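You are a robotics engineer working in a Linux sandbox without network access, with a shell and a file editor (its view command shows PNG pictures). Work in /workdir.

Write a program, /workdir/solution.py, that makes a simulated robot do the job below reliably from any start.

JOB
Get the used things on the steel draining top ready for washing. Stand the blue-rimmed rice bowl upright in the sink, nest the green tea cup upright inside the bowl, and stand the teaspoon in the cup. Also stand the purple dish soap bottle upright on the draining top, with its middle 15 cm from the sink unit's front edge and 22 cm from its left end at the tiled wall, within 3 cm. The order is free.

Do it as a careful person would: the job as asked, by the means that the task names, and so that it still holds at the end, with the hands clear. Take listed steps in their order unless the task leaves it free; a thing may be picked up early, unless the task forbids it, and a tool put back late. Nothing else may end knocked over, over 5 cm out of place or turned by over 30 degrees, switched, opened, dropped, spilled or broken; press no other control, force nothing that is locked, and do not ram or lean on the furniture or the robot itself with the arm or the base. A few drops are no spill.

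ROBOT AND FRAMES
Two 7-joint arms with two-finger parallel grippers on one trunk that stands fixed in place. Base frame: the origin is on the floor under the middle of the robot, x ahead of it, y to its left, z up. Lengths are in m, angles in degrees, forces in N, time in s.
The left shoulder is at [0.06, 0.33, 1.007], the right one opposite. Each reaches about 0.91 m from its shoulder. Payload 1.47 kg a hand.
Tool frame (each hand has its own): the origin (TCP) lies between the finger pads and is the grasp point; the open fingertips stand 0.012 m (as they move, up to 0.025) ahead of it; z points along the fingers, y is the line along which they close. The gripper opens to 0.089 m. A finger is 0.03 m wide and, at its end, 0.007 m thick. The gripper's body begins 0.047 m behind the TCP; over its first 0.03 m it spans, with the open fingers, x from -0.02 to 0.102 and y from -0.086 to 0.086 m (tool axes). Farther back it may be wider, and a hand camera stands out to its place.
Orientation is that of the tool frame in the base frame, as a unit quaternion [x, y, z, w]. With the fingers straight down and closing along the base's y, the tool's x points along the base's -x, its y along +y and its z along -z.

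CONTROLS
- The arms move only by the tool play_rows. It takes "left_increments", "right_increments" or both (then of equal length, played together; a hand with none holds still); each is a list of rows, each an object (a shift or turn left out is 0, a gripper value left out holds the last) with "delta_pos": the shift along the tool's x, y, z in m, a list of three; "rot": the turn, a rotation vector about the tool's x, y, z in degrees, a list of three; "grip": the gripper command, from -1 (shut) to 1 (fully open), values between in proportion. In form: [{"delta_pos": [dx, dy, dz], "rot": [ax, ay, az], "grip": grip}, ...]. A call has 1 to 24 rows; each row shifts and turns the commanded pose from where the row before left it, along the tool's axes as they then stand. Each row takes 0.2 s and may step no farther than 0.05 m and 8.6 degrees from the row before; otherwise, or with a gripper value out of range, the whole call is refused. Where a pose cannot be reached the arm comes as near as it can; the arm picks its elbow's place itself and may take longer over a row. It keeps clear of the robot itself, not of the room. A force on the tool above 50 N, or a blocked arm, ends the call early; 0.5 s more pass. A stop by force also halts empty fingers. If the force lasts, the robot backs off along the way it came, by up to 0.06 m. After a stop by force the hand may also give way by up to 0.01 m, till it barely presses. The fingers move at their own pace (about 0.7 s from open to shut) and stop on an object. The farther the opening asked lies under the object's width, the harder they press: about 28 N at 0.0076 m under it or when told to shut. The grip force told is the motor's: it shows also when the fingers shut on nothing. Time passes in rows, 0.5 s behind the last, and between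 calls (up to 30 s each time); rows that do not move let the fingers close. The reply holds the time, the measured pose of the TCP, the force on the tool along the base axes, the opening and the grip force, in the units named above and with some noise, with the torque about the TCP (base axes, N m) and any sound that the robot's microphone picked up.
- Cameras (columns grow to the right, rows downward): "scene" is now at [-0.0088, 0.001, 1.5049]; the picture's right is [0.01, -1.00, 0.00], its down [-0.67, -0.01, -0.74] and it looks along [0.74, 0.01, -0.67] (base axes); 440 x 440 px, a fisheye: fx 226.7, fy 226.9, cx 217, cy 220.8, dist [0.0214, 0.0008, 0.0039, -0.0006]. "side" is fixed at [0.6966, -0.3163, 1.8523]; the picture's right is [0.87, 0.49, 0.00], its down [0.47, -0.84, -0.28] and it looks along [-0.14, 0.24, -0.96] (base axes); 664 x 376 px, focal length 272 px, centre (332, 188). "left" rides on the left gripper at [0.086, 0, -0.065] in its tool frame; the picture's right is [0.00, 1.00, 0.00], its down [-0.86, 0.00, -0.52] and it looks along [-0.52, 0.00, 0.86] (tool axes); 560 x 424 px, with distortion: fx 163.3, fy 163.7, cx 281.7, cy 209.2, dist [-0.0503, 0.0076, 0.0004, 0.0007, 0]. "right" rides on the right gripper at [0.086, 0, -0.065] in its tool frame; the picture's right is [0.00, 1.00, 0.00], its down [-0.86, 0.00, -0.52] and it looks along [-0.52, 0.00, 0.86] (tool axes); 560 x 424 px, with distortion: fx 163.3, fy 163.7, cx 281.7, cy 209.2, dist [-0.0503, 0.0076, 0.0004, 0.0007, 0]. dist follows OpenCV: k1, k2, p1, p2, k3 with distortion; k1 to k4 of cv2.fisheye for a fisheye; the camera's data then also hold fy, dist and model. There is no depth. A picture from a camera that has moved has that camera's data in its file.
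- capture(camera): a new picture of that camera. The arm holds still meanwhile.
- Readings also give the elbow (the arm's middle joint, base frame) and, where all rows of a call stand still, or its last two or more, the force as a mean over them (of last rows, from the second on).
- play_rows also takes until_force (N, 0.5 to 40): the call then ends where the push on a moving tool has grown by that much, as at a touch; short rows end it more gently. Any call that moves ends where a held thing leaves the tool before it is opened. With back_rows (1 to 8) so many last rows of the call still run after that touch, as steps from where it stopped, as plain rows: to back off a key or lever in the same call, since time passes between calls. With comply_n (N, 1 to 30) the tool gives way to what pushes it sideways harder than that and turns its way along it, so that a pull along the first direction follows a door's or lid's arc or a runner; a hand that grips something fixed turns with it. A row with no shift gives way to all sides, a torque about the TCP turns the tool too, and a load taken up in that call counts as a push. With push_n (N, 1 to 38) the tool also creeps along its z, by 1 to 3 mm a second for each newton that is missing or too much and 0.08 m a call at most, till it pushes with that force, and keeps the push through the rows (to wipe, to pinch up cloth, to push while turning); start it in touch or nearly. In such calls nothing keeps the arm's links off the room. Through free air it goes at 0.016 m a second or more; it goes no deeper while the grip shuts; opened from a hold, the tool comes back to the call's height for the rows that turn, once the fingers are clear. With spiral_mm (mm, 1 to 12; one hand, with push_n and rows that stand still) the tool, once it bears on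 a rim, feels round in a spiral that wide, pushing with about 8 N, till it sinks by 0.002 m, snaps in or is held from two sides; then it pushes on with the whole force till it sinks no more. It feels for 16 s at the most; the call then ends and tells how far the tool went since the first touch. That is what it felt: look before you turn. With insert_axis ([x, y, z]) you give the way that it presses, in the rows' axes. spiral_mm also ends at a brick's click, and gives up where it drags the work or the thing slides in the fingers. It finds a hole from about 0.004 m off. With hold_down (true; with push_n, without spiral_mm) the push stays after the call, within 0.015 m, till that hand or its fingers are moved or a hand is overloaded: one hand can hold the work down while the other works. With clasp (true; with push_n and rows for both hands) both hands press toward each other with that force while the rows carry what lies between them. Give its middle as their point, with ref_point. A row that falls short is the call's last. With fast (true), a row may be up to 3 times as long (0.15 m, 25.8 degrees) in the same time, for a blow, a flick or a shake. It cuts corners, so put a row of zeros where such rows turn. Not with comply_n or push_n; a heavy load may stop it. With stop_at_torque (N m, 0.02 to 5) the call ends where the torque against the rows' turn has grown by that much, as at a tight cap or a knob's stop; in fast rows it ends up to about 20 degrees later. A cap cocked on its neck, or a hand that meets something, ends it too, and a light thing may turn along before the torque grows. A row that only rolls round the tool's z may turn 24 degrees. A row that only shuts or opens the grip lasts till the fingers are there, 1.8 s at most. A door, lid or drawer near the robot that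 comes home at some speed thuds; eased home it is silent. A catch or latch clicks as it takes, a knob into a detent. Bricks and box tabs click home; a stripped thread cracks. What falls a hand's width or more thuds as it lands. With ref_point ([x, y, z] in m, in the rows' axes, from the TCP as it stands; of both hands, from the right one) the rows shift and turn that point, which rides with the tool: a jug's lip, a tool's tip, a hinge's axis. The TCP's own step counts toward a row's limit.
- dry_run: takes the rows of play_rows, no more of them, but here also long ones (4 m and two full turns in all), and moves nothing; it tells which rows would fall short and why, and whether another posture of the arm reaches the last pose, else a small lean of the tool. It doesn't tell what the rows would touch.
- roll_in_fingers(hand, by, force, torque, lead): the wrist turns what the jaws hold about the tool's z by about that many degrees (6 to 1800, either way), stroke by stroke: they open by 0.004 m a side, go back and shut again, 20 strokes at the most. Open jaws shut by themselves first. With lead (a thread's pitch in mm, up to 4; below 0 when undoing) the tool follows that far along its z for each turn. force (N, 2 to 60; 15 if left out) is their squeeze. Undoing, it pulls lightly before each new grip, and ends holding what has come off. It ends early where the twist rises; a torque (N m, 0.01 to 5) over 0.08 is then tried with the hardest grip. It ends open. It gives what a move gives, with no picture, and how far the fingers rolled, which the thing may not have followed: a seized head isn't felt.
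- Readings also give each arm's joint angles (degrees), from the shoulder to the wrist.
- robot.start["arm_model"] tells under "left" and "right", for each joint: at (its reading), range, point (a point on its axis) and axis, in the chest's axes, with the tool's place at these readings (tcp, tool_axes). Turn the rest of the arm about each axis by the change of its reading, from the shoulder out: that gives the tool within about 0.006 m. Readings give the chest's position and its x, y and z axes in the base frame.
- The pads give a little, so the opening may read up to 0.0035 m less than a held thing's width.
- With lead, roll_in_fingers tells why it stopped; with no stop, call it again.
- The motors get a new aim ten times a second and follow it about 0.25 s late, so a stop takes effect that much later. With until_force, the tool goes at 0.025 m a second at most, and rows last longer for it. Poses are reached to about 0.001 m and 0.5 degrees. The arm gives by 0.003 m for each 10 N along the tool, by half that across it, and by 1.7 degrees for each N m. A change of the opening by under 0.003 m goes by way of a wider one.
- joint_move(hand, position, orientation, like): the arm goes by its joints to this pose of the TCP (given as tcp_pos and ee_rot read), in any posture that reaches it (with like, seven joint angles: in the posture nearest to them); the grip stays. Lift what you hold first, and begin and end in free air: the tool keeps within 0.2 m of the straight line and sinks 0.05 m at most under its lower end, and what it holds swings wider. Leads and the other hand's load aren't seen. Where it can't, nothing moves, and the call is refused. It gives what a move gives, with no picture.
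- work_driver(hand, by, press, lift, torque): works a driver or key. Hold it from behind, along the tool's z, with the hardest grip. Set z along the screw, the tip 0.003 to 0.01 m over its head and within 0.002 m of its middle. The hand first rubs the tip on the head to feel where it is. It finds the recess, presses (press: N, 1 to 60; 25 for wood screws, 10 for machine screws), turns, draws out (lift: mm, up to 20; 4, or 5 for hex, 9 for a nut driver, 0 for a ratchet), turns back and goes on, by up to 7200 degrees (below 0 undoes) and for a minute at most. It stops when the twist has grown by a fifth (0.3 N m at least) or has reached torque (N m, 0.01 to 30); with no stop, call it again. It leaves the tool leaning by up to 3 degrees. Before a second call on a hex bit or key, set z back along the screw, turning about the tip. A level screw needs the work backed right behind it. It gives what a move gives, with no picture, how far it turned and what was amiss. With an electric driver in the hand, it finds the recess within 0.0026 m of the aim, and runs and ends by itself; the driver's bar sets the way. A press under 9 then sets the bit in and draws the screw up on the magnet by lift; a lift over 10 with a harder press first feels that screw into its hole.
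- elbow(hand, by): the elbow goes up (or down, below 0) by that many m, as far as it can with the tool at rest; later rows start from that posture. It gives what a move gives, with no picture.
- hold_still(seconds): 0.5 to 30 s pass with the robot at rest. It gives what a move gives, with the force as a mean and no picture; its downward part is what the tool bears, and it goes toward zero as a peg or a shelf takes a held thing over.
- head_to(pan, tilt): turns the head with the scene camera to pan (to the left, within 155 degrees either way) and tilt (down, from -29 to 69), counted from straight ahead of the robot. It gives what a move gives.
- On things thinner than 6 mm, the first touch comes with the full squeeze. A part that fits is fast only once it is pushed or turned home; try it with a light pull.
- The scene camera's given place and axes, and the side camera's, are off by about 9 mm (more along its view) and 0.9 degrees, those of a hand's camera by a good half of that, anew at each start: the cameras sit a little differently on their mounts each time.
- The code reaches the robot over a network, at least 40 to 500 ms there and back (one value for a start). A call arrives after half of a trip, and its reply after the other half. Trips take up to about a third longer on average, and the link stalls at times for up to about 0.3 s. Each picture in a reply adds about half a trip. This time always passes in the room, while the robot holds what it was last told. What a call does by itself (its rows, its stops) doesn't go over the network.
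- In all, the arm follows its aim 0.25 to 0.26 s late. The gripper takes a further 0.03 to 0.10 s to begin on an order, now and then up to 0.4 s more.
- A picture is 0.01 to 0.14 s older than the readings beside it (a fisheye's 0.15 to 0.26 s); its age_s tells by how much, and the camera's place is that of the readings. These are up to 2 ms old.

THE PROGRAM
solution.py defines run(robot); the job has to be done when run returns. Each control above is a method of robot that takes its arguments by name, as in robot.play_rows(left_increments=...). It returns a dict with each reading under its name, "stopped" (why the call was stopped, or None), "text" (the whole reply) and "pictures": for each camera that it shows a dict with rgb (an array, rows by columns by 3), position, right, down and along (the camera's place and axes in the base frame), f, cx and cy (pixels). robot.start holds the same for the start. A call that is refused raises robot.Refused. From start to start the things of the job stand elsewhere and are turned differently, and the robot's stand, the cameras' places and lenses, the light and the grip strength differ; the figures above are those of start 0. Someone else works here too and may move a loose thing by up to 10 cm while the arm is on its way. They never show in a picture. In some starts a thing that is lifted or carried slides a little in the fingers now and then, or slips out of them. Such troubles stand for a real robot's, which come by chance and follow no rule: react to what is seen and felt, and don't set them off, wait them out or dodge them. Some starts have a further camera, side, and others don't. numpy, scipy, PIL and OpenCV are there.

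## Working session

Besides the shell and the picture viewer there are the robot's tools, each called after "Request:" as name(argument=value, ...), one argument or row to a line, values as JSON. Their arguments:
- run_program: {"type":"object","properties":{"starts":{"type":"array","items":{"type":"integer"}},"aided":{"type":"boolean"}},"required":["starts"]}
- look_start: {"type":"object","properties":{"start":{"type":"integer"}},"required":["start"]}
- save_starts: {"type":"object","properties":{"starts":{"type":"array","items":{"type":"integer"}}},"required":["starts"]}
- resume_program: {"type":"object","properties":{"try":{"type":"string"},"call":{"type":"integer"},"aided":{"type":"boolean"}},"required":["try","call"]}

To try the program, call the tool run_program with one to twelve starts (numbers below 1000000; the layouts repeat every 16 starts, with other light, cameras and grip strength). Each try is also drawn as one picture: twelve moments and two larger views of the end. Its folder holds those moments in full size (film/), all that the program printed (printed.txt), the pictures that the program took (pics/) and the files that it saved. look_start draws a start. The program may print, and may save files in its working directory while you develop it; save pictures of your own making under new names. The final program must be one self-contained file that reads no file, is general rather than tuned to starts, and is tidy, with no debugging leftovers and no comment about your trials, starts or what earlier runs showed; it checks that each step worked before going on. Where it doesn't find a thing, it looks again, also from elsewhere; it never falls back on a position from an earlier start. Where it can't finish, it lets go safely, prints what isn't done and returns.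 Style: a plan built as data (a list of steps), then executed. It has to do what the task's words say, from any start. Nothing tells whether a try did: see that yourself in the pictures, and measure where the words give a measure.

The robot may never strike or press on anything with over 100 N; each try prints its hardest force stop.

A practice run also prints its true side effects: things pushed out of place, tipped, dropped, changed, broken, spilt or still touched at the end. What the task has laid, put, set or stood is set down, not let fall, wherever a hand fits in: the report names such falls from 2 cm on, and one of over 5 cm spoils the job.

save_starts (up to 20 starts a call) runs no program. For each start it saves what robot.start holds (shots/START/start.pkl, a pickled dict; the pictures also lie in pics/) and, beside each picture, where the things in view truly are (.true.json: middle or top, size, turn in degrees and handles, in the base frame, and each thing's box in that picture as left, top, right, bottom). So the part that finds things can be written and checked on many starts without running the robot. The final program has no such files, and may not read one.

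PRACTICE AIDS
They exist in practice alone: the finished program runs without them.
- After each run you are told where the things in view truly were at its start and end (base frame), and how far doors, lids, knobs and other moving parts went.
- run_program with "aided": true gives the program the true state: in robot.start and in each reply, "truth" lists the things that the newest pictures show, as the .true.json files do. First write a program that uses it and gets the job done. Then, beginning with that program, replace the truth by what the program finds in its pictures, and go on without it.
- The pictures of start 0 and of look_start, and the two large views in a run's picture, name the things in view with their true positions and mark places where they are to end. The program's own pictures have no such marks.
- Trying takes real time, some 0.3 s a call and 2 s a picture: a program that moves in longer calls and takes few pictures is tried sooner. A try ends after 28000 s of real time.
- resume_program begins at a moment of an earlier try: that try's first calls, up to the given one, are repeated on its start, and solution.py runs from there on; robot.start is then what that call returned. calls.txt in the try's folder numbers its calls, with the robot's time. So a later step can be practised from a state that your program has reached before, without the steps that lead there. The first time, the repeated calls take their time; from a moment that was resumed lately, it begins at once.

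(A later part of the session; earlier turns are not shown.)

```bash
        slack = np.where([grip.open == width for grip in grips], arm.hand_slack(tools, bearing), -1)
        usable = cheapest(costs + np.exp(-np.maximum(slack, 0) / 0.008), (slack > 0) & (tools[:, 2, 2] < 0), 90)
        rehearsal = Rehearsal.starting_at(arm, tools[usable] @ shift(-STANDOFF * UP), costs[usable], Bearing(width))
        options += [option._replace(index=usable[option.index]) for option in rehearsal.leg(tools[usable], bearing)]
    plans, tried = [], []
    for index, start, end, cost in sorted(options, key=lambda option: option.cost):
        if len(plans) < 5 and len(tried) < 40 and not any(
                index == other and np.abs(end - joints).max() < 0.6 for other, joints in tried):
            tried.append((index, end))
            route = plan_route(arm, end, thing, inverse(grips[index].tool), grips[index], places)
            if route:
                plans.append((cost + route.cost, grips[index], start))
    return min(plans, key=lambda plan: plan[0])[1:] if plans else None


def spots_on_top(world, thing):
    """Free places on the draining top, to set a thing down and take it anew."""
    x, y, yaw = combinations((0.09, 0.15, 0.21), (0.25, 0.31, 0.38), range(0, 360, 30))
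    costs = 4 * np.hypot(x - 0.17, y - 0.28)
    return Places(world.unit @ shift(np.column_stack([x, y, 0 * x + TOP])) @ turn(UP, yaw), costs, [SURFACE])


def pick_up(arm, thing, grip, posture):
    """Bring the open fingers round the thing, looking once more on the way, and shut them."""
    world, planned = arm.world, thing.pose
    arm.set_width(grip.open)
    arm.travel(posture)
    if not world.study(world.picture(arm), thing):
        raise Trouble(f"the {thing.name} is not to be seen where it was")
    thing.pose = turned_like(thing, planned)
    distance, angle = apart(planned, thing.pose)
    if distance > 0.012 or angle > 15:
        raise Moved(f"the {thing.name} is not where it was")
    target = thing.pose @ grip.tool
    before = target @ shift(-0.045 * UP)
    bearing = Bearing(grip.open, touching=[SURFACE, thing.name])
    Rehearsal.going_on(arm, arm.joints, np.zeros(1)).leg(target[None], bearing).best(f"the {thing.name}")
    arm.follow(before, pace=CAREFUL)
    if grip.by_touch:
        arm.feel(shift(0.004 * UP) @ target)
        touched = arm.feel(shift(-0.004 * UP) @ target, step=0.001)
        arrived = touched and abs(arm.tool[2, 3] - target[2, 3]) < 0.004
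    else:
        arm.feel(target)
        arrived = apart(arm.tool, target)[0] < 0.004
    if not (arrived and grip.holds(arm.set_width(grip.width + 0.004, 0))):
        let_go(arm, grip.open)
        raise Trouble(f"the fingers did not get hold of the {thing.name}")
    arm.held, arm.grip = thing, grip
    arm.in_hand = inverse(grip.tool) if grip.by_touch else inverse(arm.tool) @ thing.pose


def turned_like(thing, other):
    """The thing's pose, turned about its axis as near to the other as its looks allow."""
    if thing.name == "spoon":
        return thing.pose
    turns = thing.pose @ turn(UP, np.arange(0, 360, 180 if thing.name == "bottle" else 1))
    return turns[np.argmin(apart(turns, other)[1])]


def let_go(arm, width):
    """Open the fingers and draw them back."""
    if arm.held:
        arm.held.pose, arm.held.doubt = arm.tool @ arm.in_hand, np.inf
    arm.held = None
    arm.set_width(min(arm.reading("opening") + 0.008, width), width)
    arm.follow(arm.aim @ shift(-STANDOFF * UP), pace=CAREFUL)


def set_down(arm, places_now):
    """Carry what the hand holds to one of its places, lower it till it touches, and let it go."""
    world, thing = arm.world, arm.held
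    route = plan_route(arm, arm.joints, thing, arm.in_hand, arm.grip, places_now())
    if route is None:
        raise NoRoute(f"no clear way to carry the {thing.name}")
    arm.follow(shift(0.012 * UP) @ arm.aim, pace=SLOW)
    planned = arm.in_hand
    world.check_hold(arm)
    if np.any(np.greater(apart(planned, arm.in_hand), (0.008, 8))):
        route = plan_route(arm, arm.joints, thing, arm.in_hand, arm.grip, places_now())
        if route is None:
            raise NoRoute(f"no clear way to carry the {thing.name}")
    arm.follow(route.lifted, route.via, route.over, pace=CAREFUL)
    down = route.down
    for above in (OVER_PLACE, LAST_LOOK):
        if arm.aim[2, 3] > down[2, 3] + above + 0.01:
            arm.follow(shift(above * UP) @ down, pace=CAREFUL)
        world.check_hold(arm)
        down = nearest_place(arm, places_now(), down)
        arm.follow(shift(max(arm.aim[2, 3] - down[2, 3], LAST_LOOK) * UP) @ down, pace=SLOW)
    touched = arm.feel(shift(-0.006 * UP) @ down, step=0.002)
    miss = arm.tool[2, 3] - down[2, 3]
    print("   touch", touched, round(miss, 4))
    let_go(arm, arm.grip.open)


def nearest_place(arm, places, down):
    """The tool pose, nearest to the one planned, that sets the held thing on one of the places."""
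    downs = places.poses @ inverse(arm.in_hand)
    distance, angle = apart(down, downs)
    return downs[np.argmin(distance + angle / 500)]


E
cat > src/80_plan.py <<'E'
# ---------------------------------------------------------------- the job

SOAP_SPOT = np.array([0.152, LEFT_END - 0.222, TOP])
SINK_SPOTS = [(0.17, -0.10), (0.17, -0.2), (0.2, -0.02), (0.2, -0.29)]
UPRIGHT = 10        # degrees


def in_sink(world):
    spot, yaw = combinations(range(len(SINK_SPOTS)), range(0, 360, 20))
    spots = np.column_stack([np.array(SINK_SPOTS)[spot.astype(int)], 0 * spot + SINK_FLOOR])
    return Places(world.unit @ shift(spots) @ turn(UP, yaw), 1.5 * spot, [SURFACE])


def in_bowl(world):
    yaws = np.arange(0, 360, 20)
    return Places(shift(carry(world.bowl.pose, BOWL_FLOOR * UP)) @ turn(UP, yaws), 0.0 * yaws, ["bowl"])


def in_cup(world):
    yaw, lean, flip = combinations(range(0, 360, 15), (-20, -10, 0, 10, 20, 24), (0,))
    floor = shift(carry(world.cup.pose, CUP_FLOOR * UP)) @ turn(UP, yaw) @ shift(np.outer(lean * 0.0003, AHEAD))
    return Places(floor @ turn(LEFT, 90 - lean) @ shift(-SPOON_TIP), np.abs(np.abs(lean) - 18) / 30, ["cup"])


def on_soap_spot(world):
    yaws = np.arange(0, 360, 20)
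    return Places(world.unit @ shift(SOAP_SPOT) @ turn(UP, yaws), 0.0 * yaws, [SURFACE])


def bowl_stands_in_sink(world):
    return tilt_of(world.bowl.pose) < UPRIGHT and abs(world.bowl.pose[2, 3] - SINK_FLOOR) < 0.01


def cup_stands_in_bowl(world):
    return tilt_of(world.cup.pose) < UPRIGHT and apart(in_bowl(world).poses[0], world.cup.pose)[0] < 0.015


def spoon_stands_in_cup(world):
    x, y, z = carry(inverse(world.cup.pose) @ world.spoon.pose, SPOON_TIP)
    return np.hypot(x, y) < CUP_RIM[0] and z < 0.03 and tilt_of(world.spoon.pose) > 40


def soap_stands_on_spot(world):
    miss = world.on_unit(world.bottle.pose[:3, 3]) - SOAP_SPOT
    return tilt_of(world.bottle.pose) < UPRIGHT and np.linalg.norm(miss) < 0.015


Step = namedtuple("Step", "aim hand thing places is_done")
PLAN = [
    Step("stand the bowl in the sink", "left", "bowl", in_sink, bowl_stands_in_sink),
    Step("nest the cup in the bowl", "left", "cup", in_bowl, cup_stands_in_bowl),
    Step("stand the spoon in the cup", "left", "spoon", in_cup, spoon_stands_in_cup),
    Step("stand the soap on the draining top", "right", "bottle", on_soap_spot, soap_stands_on_spot),
]


def park(arm):
    """Take the hand up and back, out of the way."""
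    side = 1 if arm.name == "left" else -1
    x, y, z, heading = combinations((0.2, 0.26), (0.24, 0.3), (1.16, 1.24), range(0, 360, 30))
    spots = np.column_stack([x, side * y, z])
    if np.linalg.norm(spots - arm.tool[:3, 3], axis=1).min() > 0.02:
        arm.go_to_one_of(shift(spots) @ tool_attitude(heading, 0), 3 * (x - y - z), "the resting place")


def survey(world):
    """Find the sink unit and the things: roughly from where the cameras are, then from close by."""
    left, right = world.arms.values()
    pictures = world.readings["pictures"]
    views = [world.view_from(arm, pictures[arm.name]) for arm in (left, right)]
    world.unit, _ = find_unit(views + [View(pictures["scene"])])
    for view in views:
        world.study(view)
    close = [world.look_at(right, carry(world.unit, (0.22, -0.25, 0.75)), 0.33)]
    park(right)
    for spot in ((0.22, -0.03, 0.75), (0.18, 0.3, TOP)):
        close.append(world.look_at(left, carry(world.unit, spot), 0.3))
    world.unit, _ = find_unit(close + close + views, world.unit)
    world.unit_doubt = 0.0
    for view in close:
        world.study(view)


def attempt(world, step):
    arm, thing = world.arms[step.hand], world.things[step.thing]
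    park(world.other_arm(arm))
    world.find(arm, thing)
    places = lambda: step.places(world)
    plan = plan_pick(arm, thing, places())
    if plan is None:
        places = lambda: spots_on_top(world, thing)
        plan = plan_pick(arm, thing, places())
    if plan is None:
        raise Trouble(f"no clear way to take the {thing.name}")
    pick_up(arm, thing, *plan)
    set_down(arm, places)
    world.find(arm, thing)
E
python - <<'E'
s=open('/workdir/src/10_geometry.py').read()
s=s.replace('''    """Something did not go as planned; the step may be tried again."""
''','''    """Something did not go as planned; the step may be tried again."""


class Moved(Trouble):
    """A thing is not where it was when the move was planned."""


class NoRoute(Trouble):
    """A held thing cannot be carried where it should go."""
''')
open('/workdir/src/10_geometry.py','w').write(s)
E
cat > exp/offline.py <<'E'
# offline planning check with true poses and a kinematic stand-in
exec(open('/workdir/dev.py').read())
NAMES={'bowl':'used rice bowl','cup':'tea cup','spoon':'teaspoon','bottle':'dish soap bottle'}
class R:
    class Refused(Exception): pass
    def __init__(s,n): s.start=start(n)
def setq(w,a,q):
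    T=a.model.forward(q[None])[0]; w.readings.update({a.name+'_joint angles':np.degrees(q),a.name+'_tcp_pos':T[:3,3],a.name+'_ee_rot':Rotation.from_matrix(T[:3,:3]).as_quat()}); a.aim=T
def mk(s):
    w=World(R(s)); T=truth(s); w.unit=shift([T['sink bowl']['top'][0]-.245,0,0]); w.unit_doubt=0
    for n,t in w.things.items(): t.pose=shift(T[NAMES[n]]['centre'][:2]+[.8])@turn(UP,T[NAMES[n]]['yaw'])
    for a in w.arms.values():
        def jm(q,a=a): setq(w,a,q); w.moves+=1; return True
        a.joint_move=jm
    w.moves=0
    return w
def desc(T): return 'h%4d tilt%3d'%(heading_of(T[:3,0]),180-tilt_of(T))
def sim(s,steps=PLAN):
    w=mk(s)
    for st in steps:
        a=w.arms[st.hand]; th=w.things[st.thing]
        for k in range(3):
            t=time.time(); park(w.other_arm(a)); P=st.places(w); plan=plan_pick(a,th,P); tag=''
            if plan is None: P=spots_on_top(w,th); plan=plan_pick(a,th,P); tag='STAGED'
            if plan is None: print(s,th.name,'NO PLAN %.0fs'%(time.time()-t)); th.pose=st.places(w).poses[0]; break
            g,q=plan; w.readings[a.name+'_opening']=g.open; w.moves=0; a.travel(q)
            c=Rehearsal.going_on(a,q,np.zeros(1)).leg((th.pose@g.tool)[None],Bearing(g.open,touching=[SURFACE,th.name])).best('x')
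            r=plan_route(a,c.end,th,inverse(g.tool),g,P)
            print(s,th.name,tag,'grip %.2f w%.3f'%(g.cost,g.width),desc(th.pose@g.tool),'pick %.2f'%c.cost,np.degrees(c.end).round().astype(int).tolist(),'->',desc(r.down),'route %.2f lift %.2f'%(r.cost,r.lifted[2,3]-(th.pose@g.tool)[2,3]),'jm',w.moves,'%.0fs'%(time.time()-t),flush=True)
            th.pose=r.down@inverse(g.tool)
            re=Rehearsal.going_on(a,c.end,np.zeros(1))
            q=c.end
            for T in (r.lifted,r.via,r.over,r.down,r.down@shift(-STANDOFF*UP)):
                o=a.model.forward(q[None])[0]
                for u in np.linspace(0,1,20): q=a.model.approach(q[None],blend(o,T,u)[None])[0]
            setq(w,a,q)
            if not tag: break
if __name__=='__main__':
    for s in map(int,sys.argv[1:]):
        try: sim(s)
        except Trouble as e: print(s,'TROUBLE',e)
E
export OMP_NUM_THREADS=1; (python exp/offline.py 0 1 2 > /tmp/o1.txt 2>&1 &  python exp/offline.py 3 4 5 > /tmp/o2.txt 2>&1; wait); cat /tmp/o1.txt /tmp/o2.txt
```

```text
0 bowl  grip 0.00 w0.005 h 174 tilt 23 pick 0.02 [14, 15, 18, 118, -29, 63, -136] -> h -10 tilt 24 route 0.88 lift 0.02 jm 3 6s
0 cup STAGED grip 0.00 w0.064 h -55 tilt  0 pick 0.04 [4, 26, 8, 99, -4, 55, -42] -> h -45 tilt  0 route 0.59 lift 0.02 jm 2 5s
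0 cup STAGED grip 0.00 w0.064 h -45 tilt  0 pick 0.07 [-4, 3, 15, 131, -1, 46, -34] -> h -45 tilt  0 route 0.62 lift 0.02 jm 1 4s
0 cup STAGED grip 0.00 w0.064 h -60 tilt  0 pick 0.08 [-9, 3, 19, 131, -1, 46, -49] -> h -60 tilt  0 route 0.65 lift 0.02 jm 1 5s
0 spoon  grip 1.72 w0.007 h  32 tilt 32 pick 0.20 [-34, -9, 24, 156, -64, 25, 85] -> h -52 tilt100 route 2.76 lift 0.09 jm 2 6s
Traceback (most recent call last):
  File "/workdir/exp/offline.py", line 40, in <module>
    try: sim(s)
         ~~~^^^
  File "/workdir/exp/offline.py", line 23, in sim
    t=time.time(); park(w.other_arm(a)); P=st.places(w); plan=plan_pick(a,th,P); tag=''
                                                              ~~~~~~~~~^^^^^^^^
  File "/workdir/src/70_handling.py", line 91, in plan_pick
    grips = GRIPS[thing.name]()
  File "/workdir/src/70_handling.py", line 27, in bottle_grips
    for width in [2 * BOTTLE_HALF[heading % 180 == 0]]]
                      ~~~~~~~~~~~^^^^^^^^^^^^^^^^^^^^
TypeError: tuple indices must be integers or slices, not numpy.bool
3 bowl  grip 0.00 w0.005 h  21 tilt 23 pick 0.04 [-1, -20, 22, 155, -13, 60, 48] -> h -20 tilt 23 route 0.81 lift 0.02 jm 1 6s
3 cup STAGED grip 0.00 w0.064 h  70 tilt  0 pick 0.06 [0, 7, 12, 126, -2, 47, 84] -> h  74 tilt  0 route 0.65 lift 0.02 jm 2 6s
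3 cup STAGED grip 0.00 w0.064 h  45 tilt  0 pick 0.04 [-11, -17, 24, 150, 10, 46, 51] -> h  45 tilt  0 route 0.47 lift 0.02 jm 1 4s
3 cup STAGED grip 0.00 w0.064 h  29 tilt  0 pick 0.04 [-13, -18, 26, 150, 11, 46, 35] -> h  29 tilt  0 route 0.47 lift 0.02 jm 1 4s
3 spoon NO PLAN 0s
Traceback (most recent call last):
  File "/workdir/exp/offline.py", line 40, in <module>
    try: sim(s)
         ~~~^^^
  File "/workdir/exp/offline.py", line 23, in sim
    t=time.time(); park(w.other_arm(a)); P=st.places(w); plan=plan_pick(a,th,P); tag=''
                                                              ~~~~~~~~~^^^^^^^^
  File "/workdir/src/70_handling.py", line 91, in plan_pick
    grips = GRIPS[thing.name]()
  File "/workdir/src/70_handling.py", line 27, in bottle_grips
    for width in [2 * BOTTLE_HALF[heading % 180 == 0]]]
                      ~~~~~~~~~~~^^^^^^^^^^^^^^^^^^^^
TypeError: tuple indices must be integers or slices, not numpy.bool
```

```bash
cd /workdir; ls; wc -l src/*; cat src/10_geometry.py src/20_room.py src/25_things.py
```

```text
cal6.pkl
caps.txt
carve.py
carve2.py
dev.py
exp
hullview.py
kin.py
pics
runs
shots
solution.py
src
start0
tools.py
  144 src/10_geometry.py
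   57 src/20_room.py
   77 src/25_things.py
  126 src/30_arm.py
  128 src/40_view.py
  176 src/45_finding.py
  263 src/50_motion.py
  229 src/60_world.py
  199 src/70_handling.py
   97 src/80_plan.py
 1496 total
"""Stack the used bowl, cup and spoon in the sink and stand the soap on the draining top.

Lengths are in metres. Poses are 4 x 4 matrices in the base frame, often many of them stacked.
"""
import copy
import itertools
from collections import namedtuple

import cv2
import numpy as np
from scipy import ndimage
from scipy.optimize import least_squares
from scipy.spatial import cKDTree
from scipy.spatial.transform import Rotation


class Trouble(Exception):
    """Something did not go as planned; the step may be tried again."""


class Moved(Trouble):
    """A thing is not where it was when the move was planned."""


class NoRoute(Trouble):
    """A held thing cannot be carried where it should go."""


# ---------------------------------------------------------------- geometry

AHEAD, LEFT, UP = np.eye(3)


def unit(v):
    return v / np.linalg.norm(v, axis=-1, keepdims=True)


def pose(rotation=np.eye(3), position=np.zeros(3)):
    rotation, position = np.asarray(rotation, float), np.asarray(position, float)
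    out = np.zeros(np.broadcast_shapes(rotation.shape[:-2], position.shape[:-1]) + (4, 4))
    out[..., :3, :3], out[..., :3, 3], out[..., 3, 3] = rotation, position, 1.0
    return out


def shift(vector):
    return pose(position=vector)


def turn(axis, degrees):
    """Pose that turns about an axis through the origin."""
    vector = np.radians(np.asarray(degrees, float))[..., None] * axis
    return pose(Rotation.from_rotvec(vector).as_matrix())


def nudge(values):
    """Pose from a shift and a rotation vector in degrees."""
    return pose(Rotation.from_rotvec(values[..., 3:], degrees=True).as_matrix(), values[..., :3])


def inverse(frame):
    return np.linalg.inv(frame)


def carry(frame, points):
    """Points of one frame in its parent's axes; a stack of frames gives a stack of point lists."""
    origin = frame[:3, 3] if frame.ndim == 2 else frame[..., None, :3, 3]
    return np.asarray(points, float) @ np.swapaxes(frame[..., :3, :3], -1, -2) + origin


def difference(start, end):
    """Shift and rotation vector, in base axes, that lead from start to end."""
    rotation = end[..., :3, :3] @ np.swapaxes(start[..., :3, :3], -1, -2)
    return end[..., :3, 3] - start[..., :3, 3], Rotation.from_matrix(rotation).as_rotvec()


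def apart(start, end):
    """Distance and angle in degrees between poses."""
    move, spin = difference(start, end)
    return np.linalg.norm(move, axis=-1), np.degrees(np.linalg.norm(spin, axis=-1))


def blend(start, end, share):
    move, spin = difference(start, end)
    return pose(Rotation.from_rotvec(spin * share).as_matrix() @ start[..., :3, :3],
                start[..., :3, 3] + move * share)


def tilt_of(frame):
    return np.degrees(np.arccos(np.clip(frame[..., 2, 2], -1, 1)))


def heading_of(vector):
    return np.degrees(np.arctan2(vector[1], vector[0]))


def tool_attitude(heading, lean, roll=0.0):
    """Fingers down with the camera toward heading, then leant toward the camera and rolled.

    With a lean above 0 the fingers point toward the heading and the camera is on top.
    """
    return turn(UP, heading) @ turn(AHEAD, roll) @ turn(LEFT, -np.asarray(lean)) @ turn(AHEAD, 180)


def combinations(*choices):
    """Every combination of the choices, as one array per choice."""
    return np.array(list(itertools.product(*choices)), float).T


def circle(radius, height, count=48):
    angle = np.linspace(0, 2 * np.pi, count, endpoint=False)
    return np.stack([radius * np.cos(angle), radius * np.sin(angle), np.full(count, height)], 1)


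def rounded(points, half):
    """A ring of points pulled apart into a rectangle with round corners."""
    return points + np.sign(np.round(points, 9)) * [*half, 0]


def corners_of(xs, ys, zs):
    return combinations(xs, ys, zs).T


def box_distance(points, low, high):
    outside = np.maximum(np.asarray(low) - points, points - np.asarray(high))
    return np.linalg.norm(np.maximum(outside, 0), axis=-1) + np.minimum(outside.max(-1), 0)


def cylinder_distance(points, start, end, radius):
    start, end = np.asarray(start, float), np.asarray(end, float)
    offset = points - (start + end) / 2
    along = offset @ unit(end - start)
    side = np.sqrt(np.maximum((offset ** 2).sum(-1) - along ** 2, 0)) - radius
    cap = np.abs(along) - np.linalg.norm(end - start) / 2
    return np.hypot(np.maximum(side, 0), np.maximum(cap, 0)) + np.minimum(np.maximum(side, cap), 0)


def shell_distance(points, profile, half):
    """Distance from a wall, twice half thick, turned about z from a profile of radii and heights."""
    flat = np.stack([np.hypot(points[..., 0], points[..., 1]), points[..., 2]], -1)[..., None, :] - profile[:-1]
    along = np.diff(profile, axis=0)
    share = np.clip((flat * along).sum(-1) / (along ** 2).sum(-1), 0, 1)
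    return np.linalg.norm(flat - share[..., None] * along, axis=-1).min(-1) - half


# ---------------------------------------------------------------- the sink unit and its fittings
# Unit frame: origin on the floor under the middle of the front edge, x to the back, y to the left.

TOP, SINK_FLOOR = 0.80, 0.64
LEFT_END, RIGHT_END, DEPTH = 0.494, -0.5, 0.55
SINK_MIDDLE, SINK_HALF = np.array([0.245, -0.146]), np.array([0.198, 0.294])
SINK_CORNER, SINK_TAPER = 0.10, 0.035
DRAIN, DRAIN_RADIUS = np.array([0.291, -0.147, 0.635]), 0.0842
LID, LID_RADIUS = np.array([0.403, 0.418, TOP]), 0.073
FITTING_BOXES = [
    ((0.485, -0.5, 0.7), (0.6, 0.5, 0.89)),         # back ledge
    ((0.415, -0.05, 1.005), (0.6, 0.245, 1.40)),    # water heater
    ((0.385, 0.015, 1.055), (0.42, 0.085, 1.13)),   # its dial
    ((0.43, 0.09, 0.87), (0.6, 0.5, 1.04)),         # gas hose and cocks
    ((0.465, -0.23, 0.90), (0.6, 0.09, 1.07)),      # tap and water valve
    ((0.13, -0.5, 1.085), (0.21, -0.445, 1.31)),    # sponge on its hook
    ((0.30, 0.26, 1.26), (0.6, 0.42, 1.55)),        # cloth
    ((0.05, 0.22, 1.41), (0.6, 0.5, 1.55)),         # its rail
]
FITTING_CYLINDERS = [
    ((0.44, 0.115, 0.95), (0.385, 0.075, 1.005), 0.02),     # outlet hose
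    ((0.395, 0.09, 0.997), (0.355, -0.005, 1.044), 0.022),
    ((0.36, 0.01, 1.042), (0.33, -0.115, 1.036), 0.022),
    ((0.329, -0.115, 1.04), (0.329, -0.115, 0.893), 0.033),  # its head and lever
    ((0.48, -0.175, 0.922), (0.375, -0.293, 0.91), 0.026),  # spout
    (LID, LID + 0.028 * UP, LID_RADIUS),
]
ROBOT_BOXES = [((-0.25, -0.46, 0.0), (0.2, 0.46, 0.745))]
ROBOT_CYLINDERS = [((-0.07, 0, 0.7), (-0.07, 0, 1.45), 0.05), ((-0.05, 0, 1.38), (-0.05, 0, 1.65), 0.11)]


def inside_sink(points):
    """How far points of the unit frame lie inside the sink's side walls; below 0 outside."""
    narrowing = SINK_TAPER * np.clip((TOP - points[..., 2]) / (TOP - SINK_FLOOR), 0, 1)
    corner = np.abs(points[..., :2] - SINK_MIDDLE) - SINK_HALF + SINK_CORNER
    outside = np.linalg.norm(np.maximum(corner, 0), axis=-1) + np.minimum(corner.max(-1), 0)
    return SINK_CORNER - outside - narrowing


def surface_distance(points):
    """Distance of unit-frame points from the top and the sink's floor and sides."""
    height = points[..., 2] - TOP
    free = np.maximum(inside_sink(points), -points[..., 0])
    beside = np.where(free > 0, np.hypot(free, np.maximum(height, 0)), np.maximum(height, free))
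    return np.minimum(beside, points[..., 2] - SINK_FLOOR)


def fitting_distance(points):
    """Distance of unit-frame points from the walls and all that is fixed to them."""
    nearest = np.minimum(np.minimum(LEFT_END - points[..., 1], points[..., 1] - RIGHT_END), DEPTH - points[..., 0])
    for box in FITTING_BOXES:
        nearest = np.minimum(nearest, box_distance(points, *box))
    for cylinder in FITTING_CYLINDERS:
        nearest = np.minimum(nearest, cylinder_distance(points, *cylinder))
    return nearest


# ---------------------------------------------------------------- the things of the job
# A thing's frame has its origin under its middle and z up as it normally stands or lies.

FINGER_MARGIN = 0.003       # room to keep round the fingers and what they hold


class Thing:
    """What a thing looks like, what room it takes, how it can rest, and where it was last seen."""

    def __init__(self, name, parts, balls, rests, hull=None, hues=None):
        self.name, self.parts, self.rests, self.hull, self.hues = name, parts, rests, hull, hues
        self.spheres = np.array([(*centre, radius, FINGER_MARGIN) for ring, radius in balls for centre in ring])
        self.middle = (self.spheres[:, :3].min(0) + self.spheres[:, :3].max(0)) / 2
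        self.pose, self.doubt = None, np.inf

    @property
    def centre(self):
        return carry(self.pose, self.middle)

    def distance(self, points):
        local = carry(inverse(self.pose), points)
        return np.min([measure(local, *sizes) for measure, *sizes in self.parts], axis=0)

    def lowest(self, places):
        """Height of its lowest point at each of these poses."""
        return (carry(places, self.spheres[:, :3])[..., 2] - self.spheres[:, 3]).min(-1)

    def carried(self, in_hand):
        """Its spheres in the tool frame."""
        return np.column_stack([carry(in_hand, self.spheres[:, :3]), self.spheres[:, 3:]])


def dish(name, hues, outside, floor, lying):
    """An open round dish from its outer profile of radii and heights."""
    wall = np.vstack([(0, floor - 0.002), np.maximum(np.subtract(outside, (0.002, 0)), (0, floor - 0.002))[1:]])
    balls = [(circle(radius - 0.004, max(height - 0.003, 0.005), 12), 0.004) for radius, height in outside[::2]]
    return Thing(name, [(shell_distance, wall, 0.002)], balls, [np.eye(4), lying],
                 np.vstack([circle(radius, height) for radius, height in outside]), hues)


BOWL_FLOOR = CUP_FLOOR = 0.01
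BOWL_RIM, CUP_RIM = (0.0578, 0.06), (0.0328, 0.078)
CAP_HEIGHT, CAP_RADIUS, BOTTLE_HALF = 0.16, 0.013, (0.029, 0.02)
SPOON_TIP, SPOON_END = np.array([0.066, 0, 0.007]), np.array([-0.063, 0, 0.001])


def rice_bowl():
    outside = [(0.023, 0.005), (0.0374, 0.018), (0.0435, 0.03), (0.051, 0.045), BOWL_RIM]
    return dish("bowl", (195, 238), outside, BOWL_FLOOR, shift(0.061 * UP) @ turn(AHEAD, 180))


def tea_cup():
    outside = [(0.0246, 0.004), (0.0268, 0.012), (0.030, 0.04), (0.0315, 0.058), CUP_RIM]
    return dish("cup", (90, 165), outside, CUP_FLOOR, shift(0.027 * UP) @ turn(AHEAD, 85.5))


def soap_bottle():
    x, y = BOTTLE_HALF
    parts = [(box_distance, (-x, -y, 0), (x, y, 0.15)), (cylinder_distance, 0.15 * UP, 0.17 * UP, CAP_RADIUS),
             (cylinder_distance, 0.17 * UP, 0.189 * UP, 0.0055)]
    balls = [(corners_of((-0.022, 0.022), (-0.013, 0.013), np.linspace(0.008, 0.143, 6)), 0.007),
             (np.outer((0.16, 0.18), UP), 0.011)]
    hull = np.vstack([rounded(circle(radius, height, 16), (0.0212, 0.0114))
                      for radius, height in ((0.002, 0), (0.005, 0.004), (0.005, 0.143), (0.002, 0.148))])
    rests = [np.eye(4), shift(y * UP) @ turn(AHEAD, 90), shift(x * UP) @ turn(LEFT, 90)]
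    return Thing("bottle", parts, balls, rests, hull, (240, 280))


def teaspoon():
    parts = [(box_distance, (-0.063, -0.005, 0), (0.024, 0.005, 0.007)),
             (box_distance, (0.024, -0.013, 0), (0.066, 0.013, 0.008))]
    balls = [(np.linspace((-0.06, 0, 0.004), (0.02, 0, 0.005), 9), 0.003),
             ([(0.045, -0.009, 0.005), (0.045, 0.009, 0.005), (0.056, -0.005, 0.005), (0.056, 0.005, 0.005),
               (0.033, 0, 0.005), (0.062, 0, 0.005)], 0.003)]
    return Thing("spoon", parts, balls, [np.eye(4)])
```

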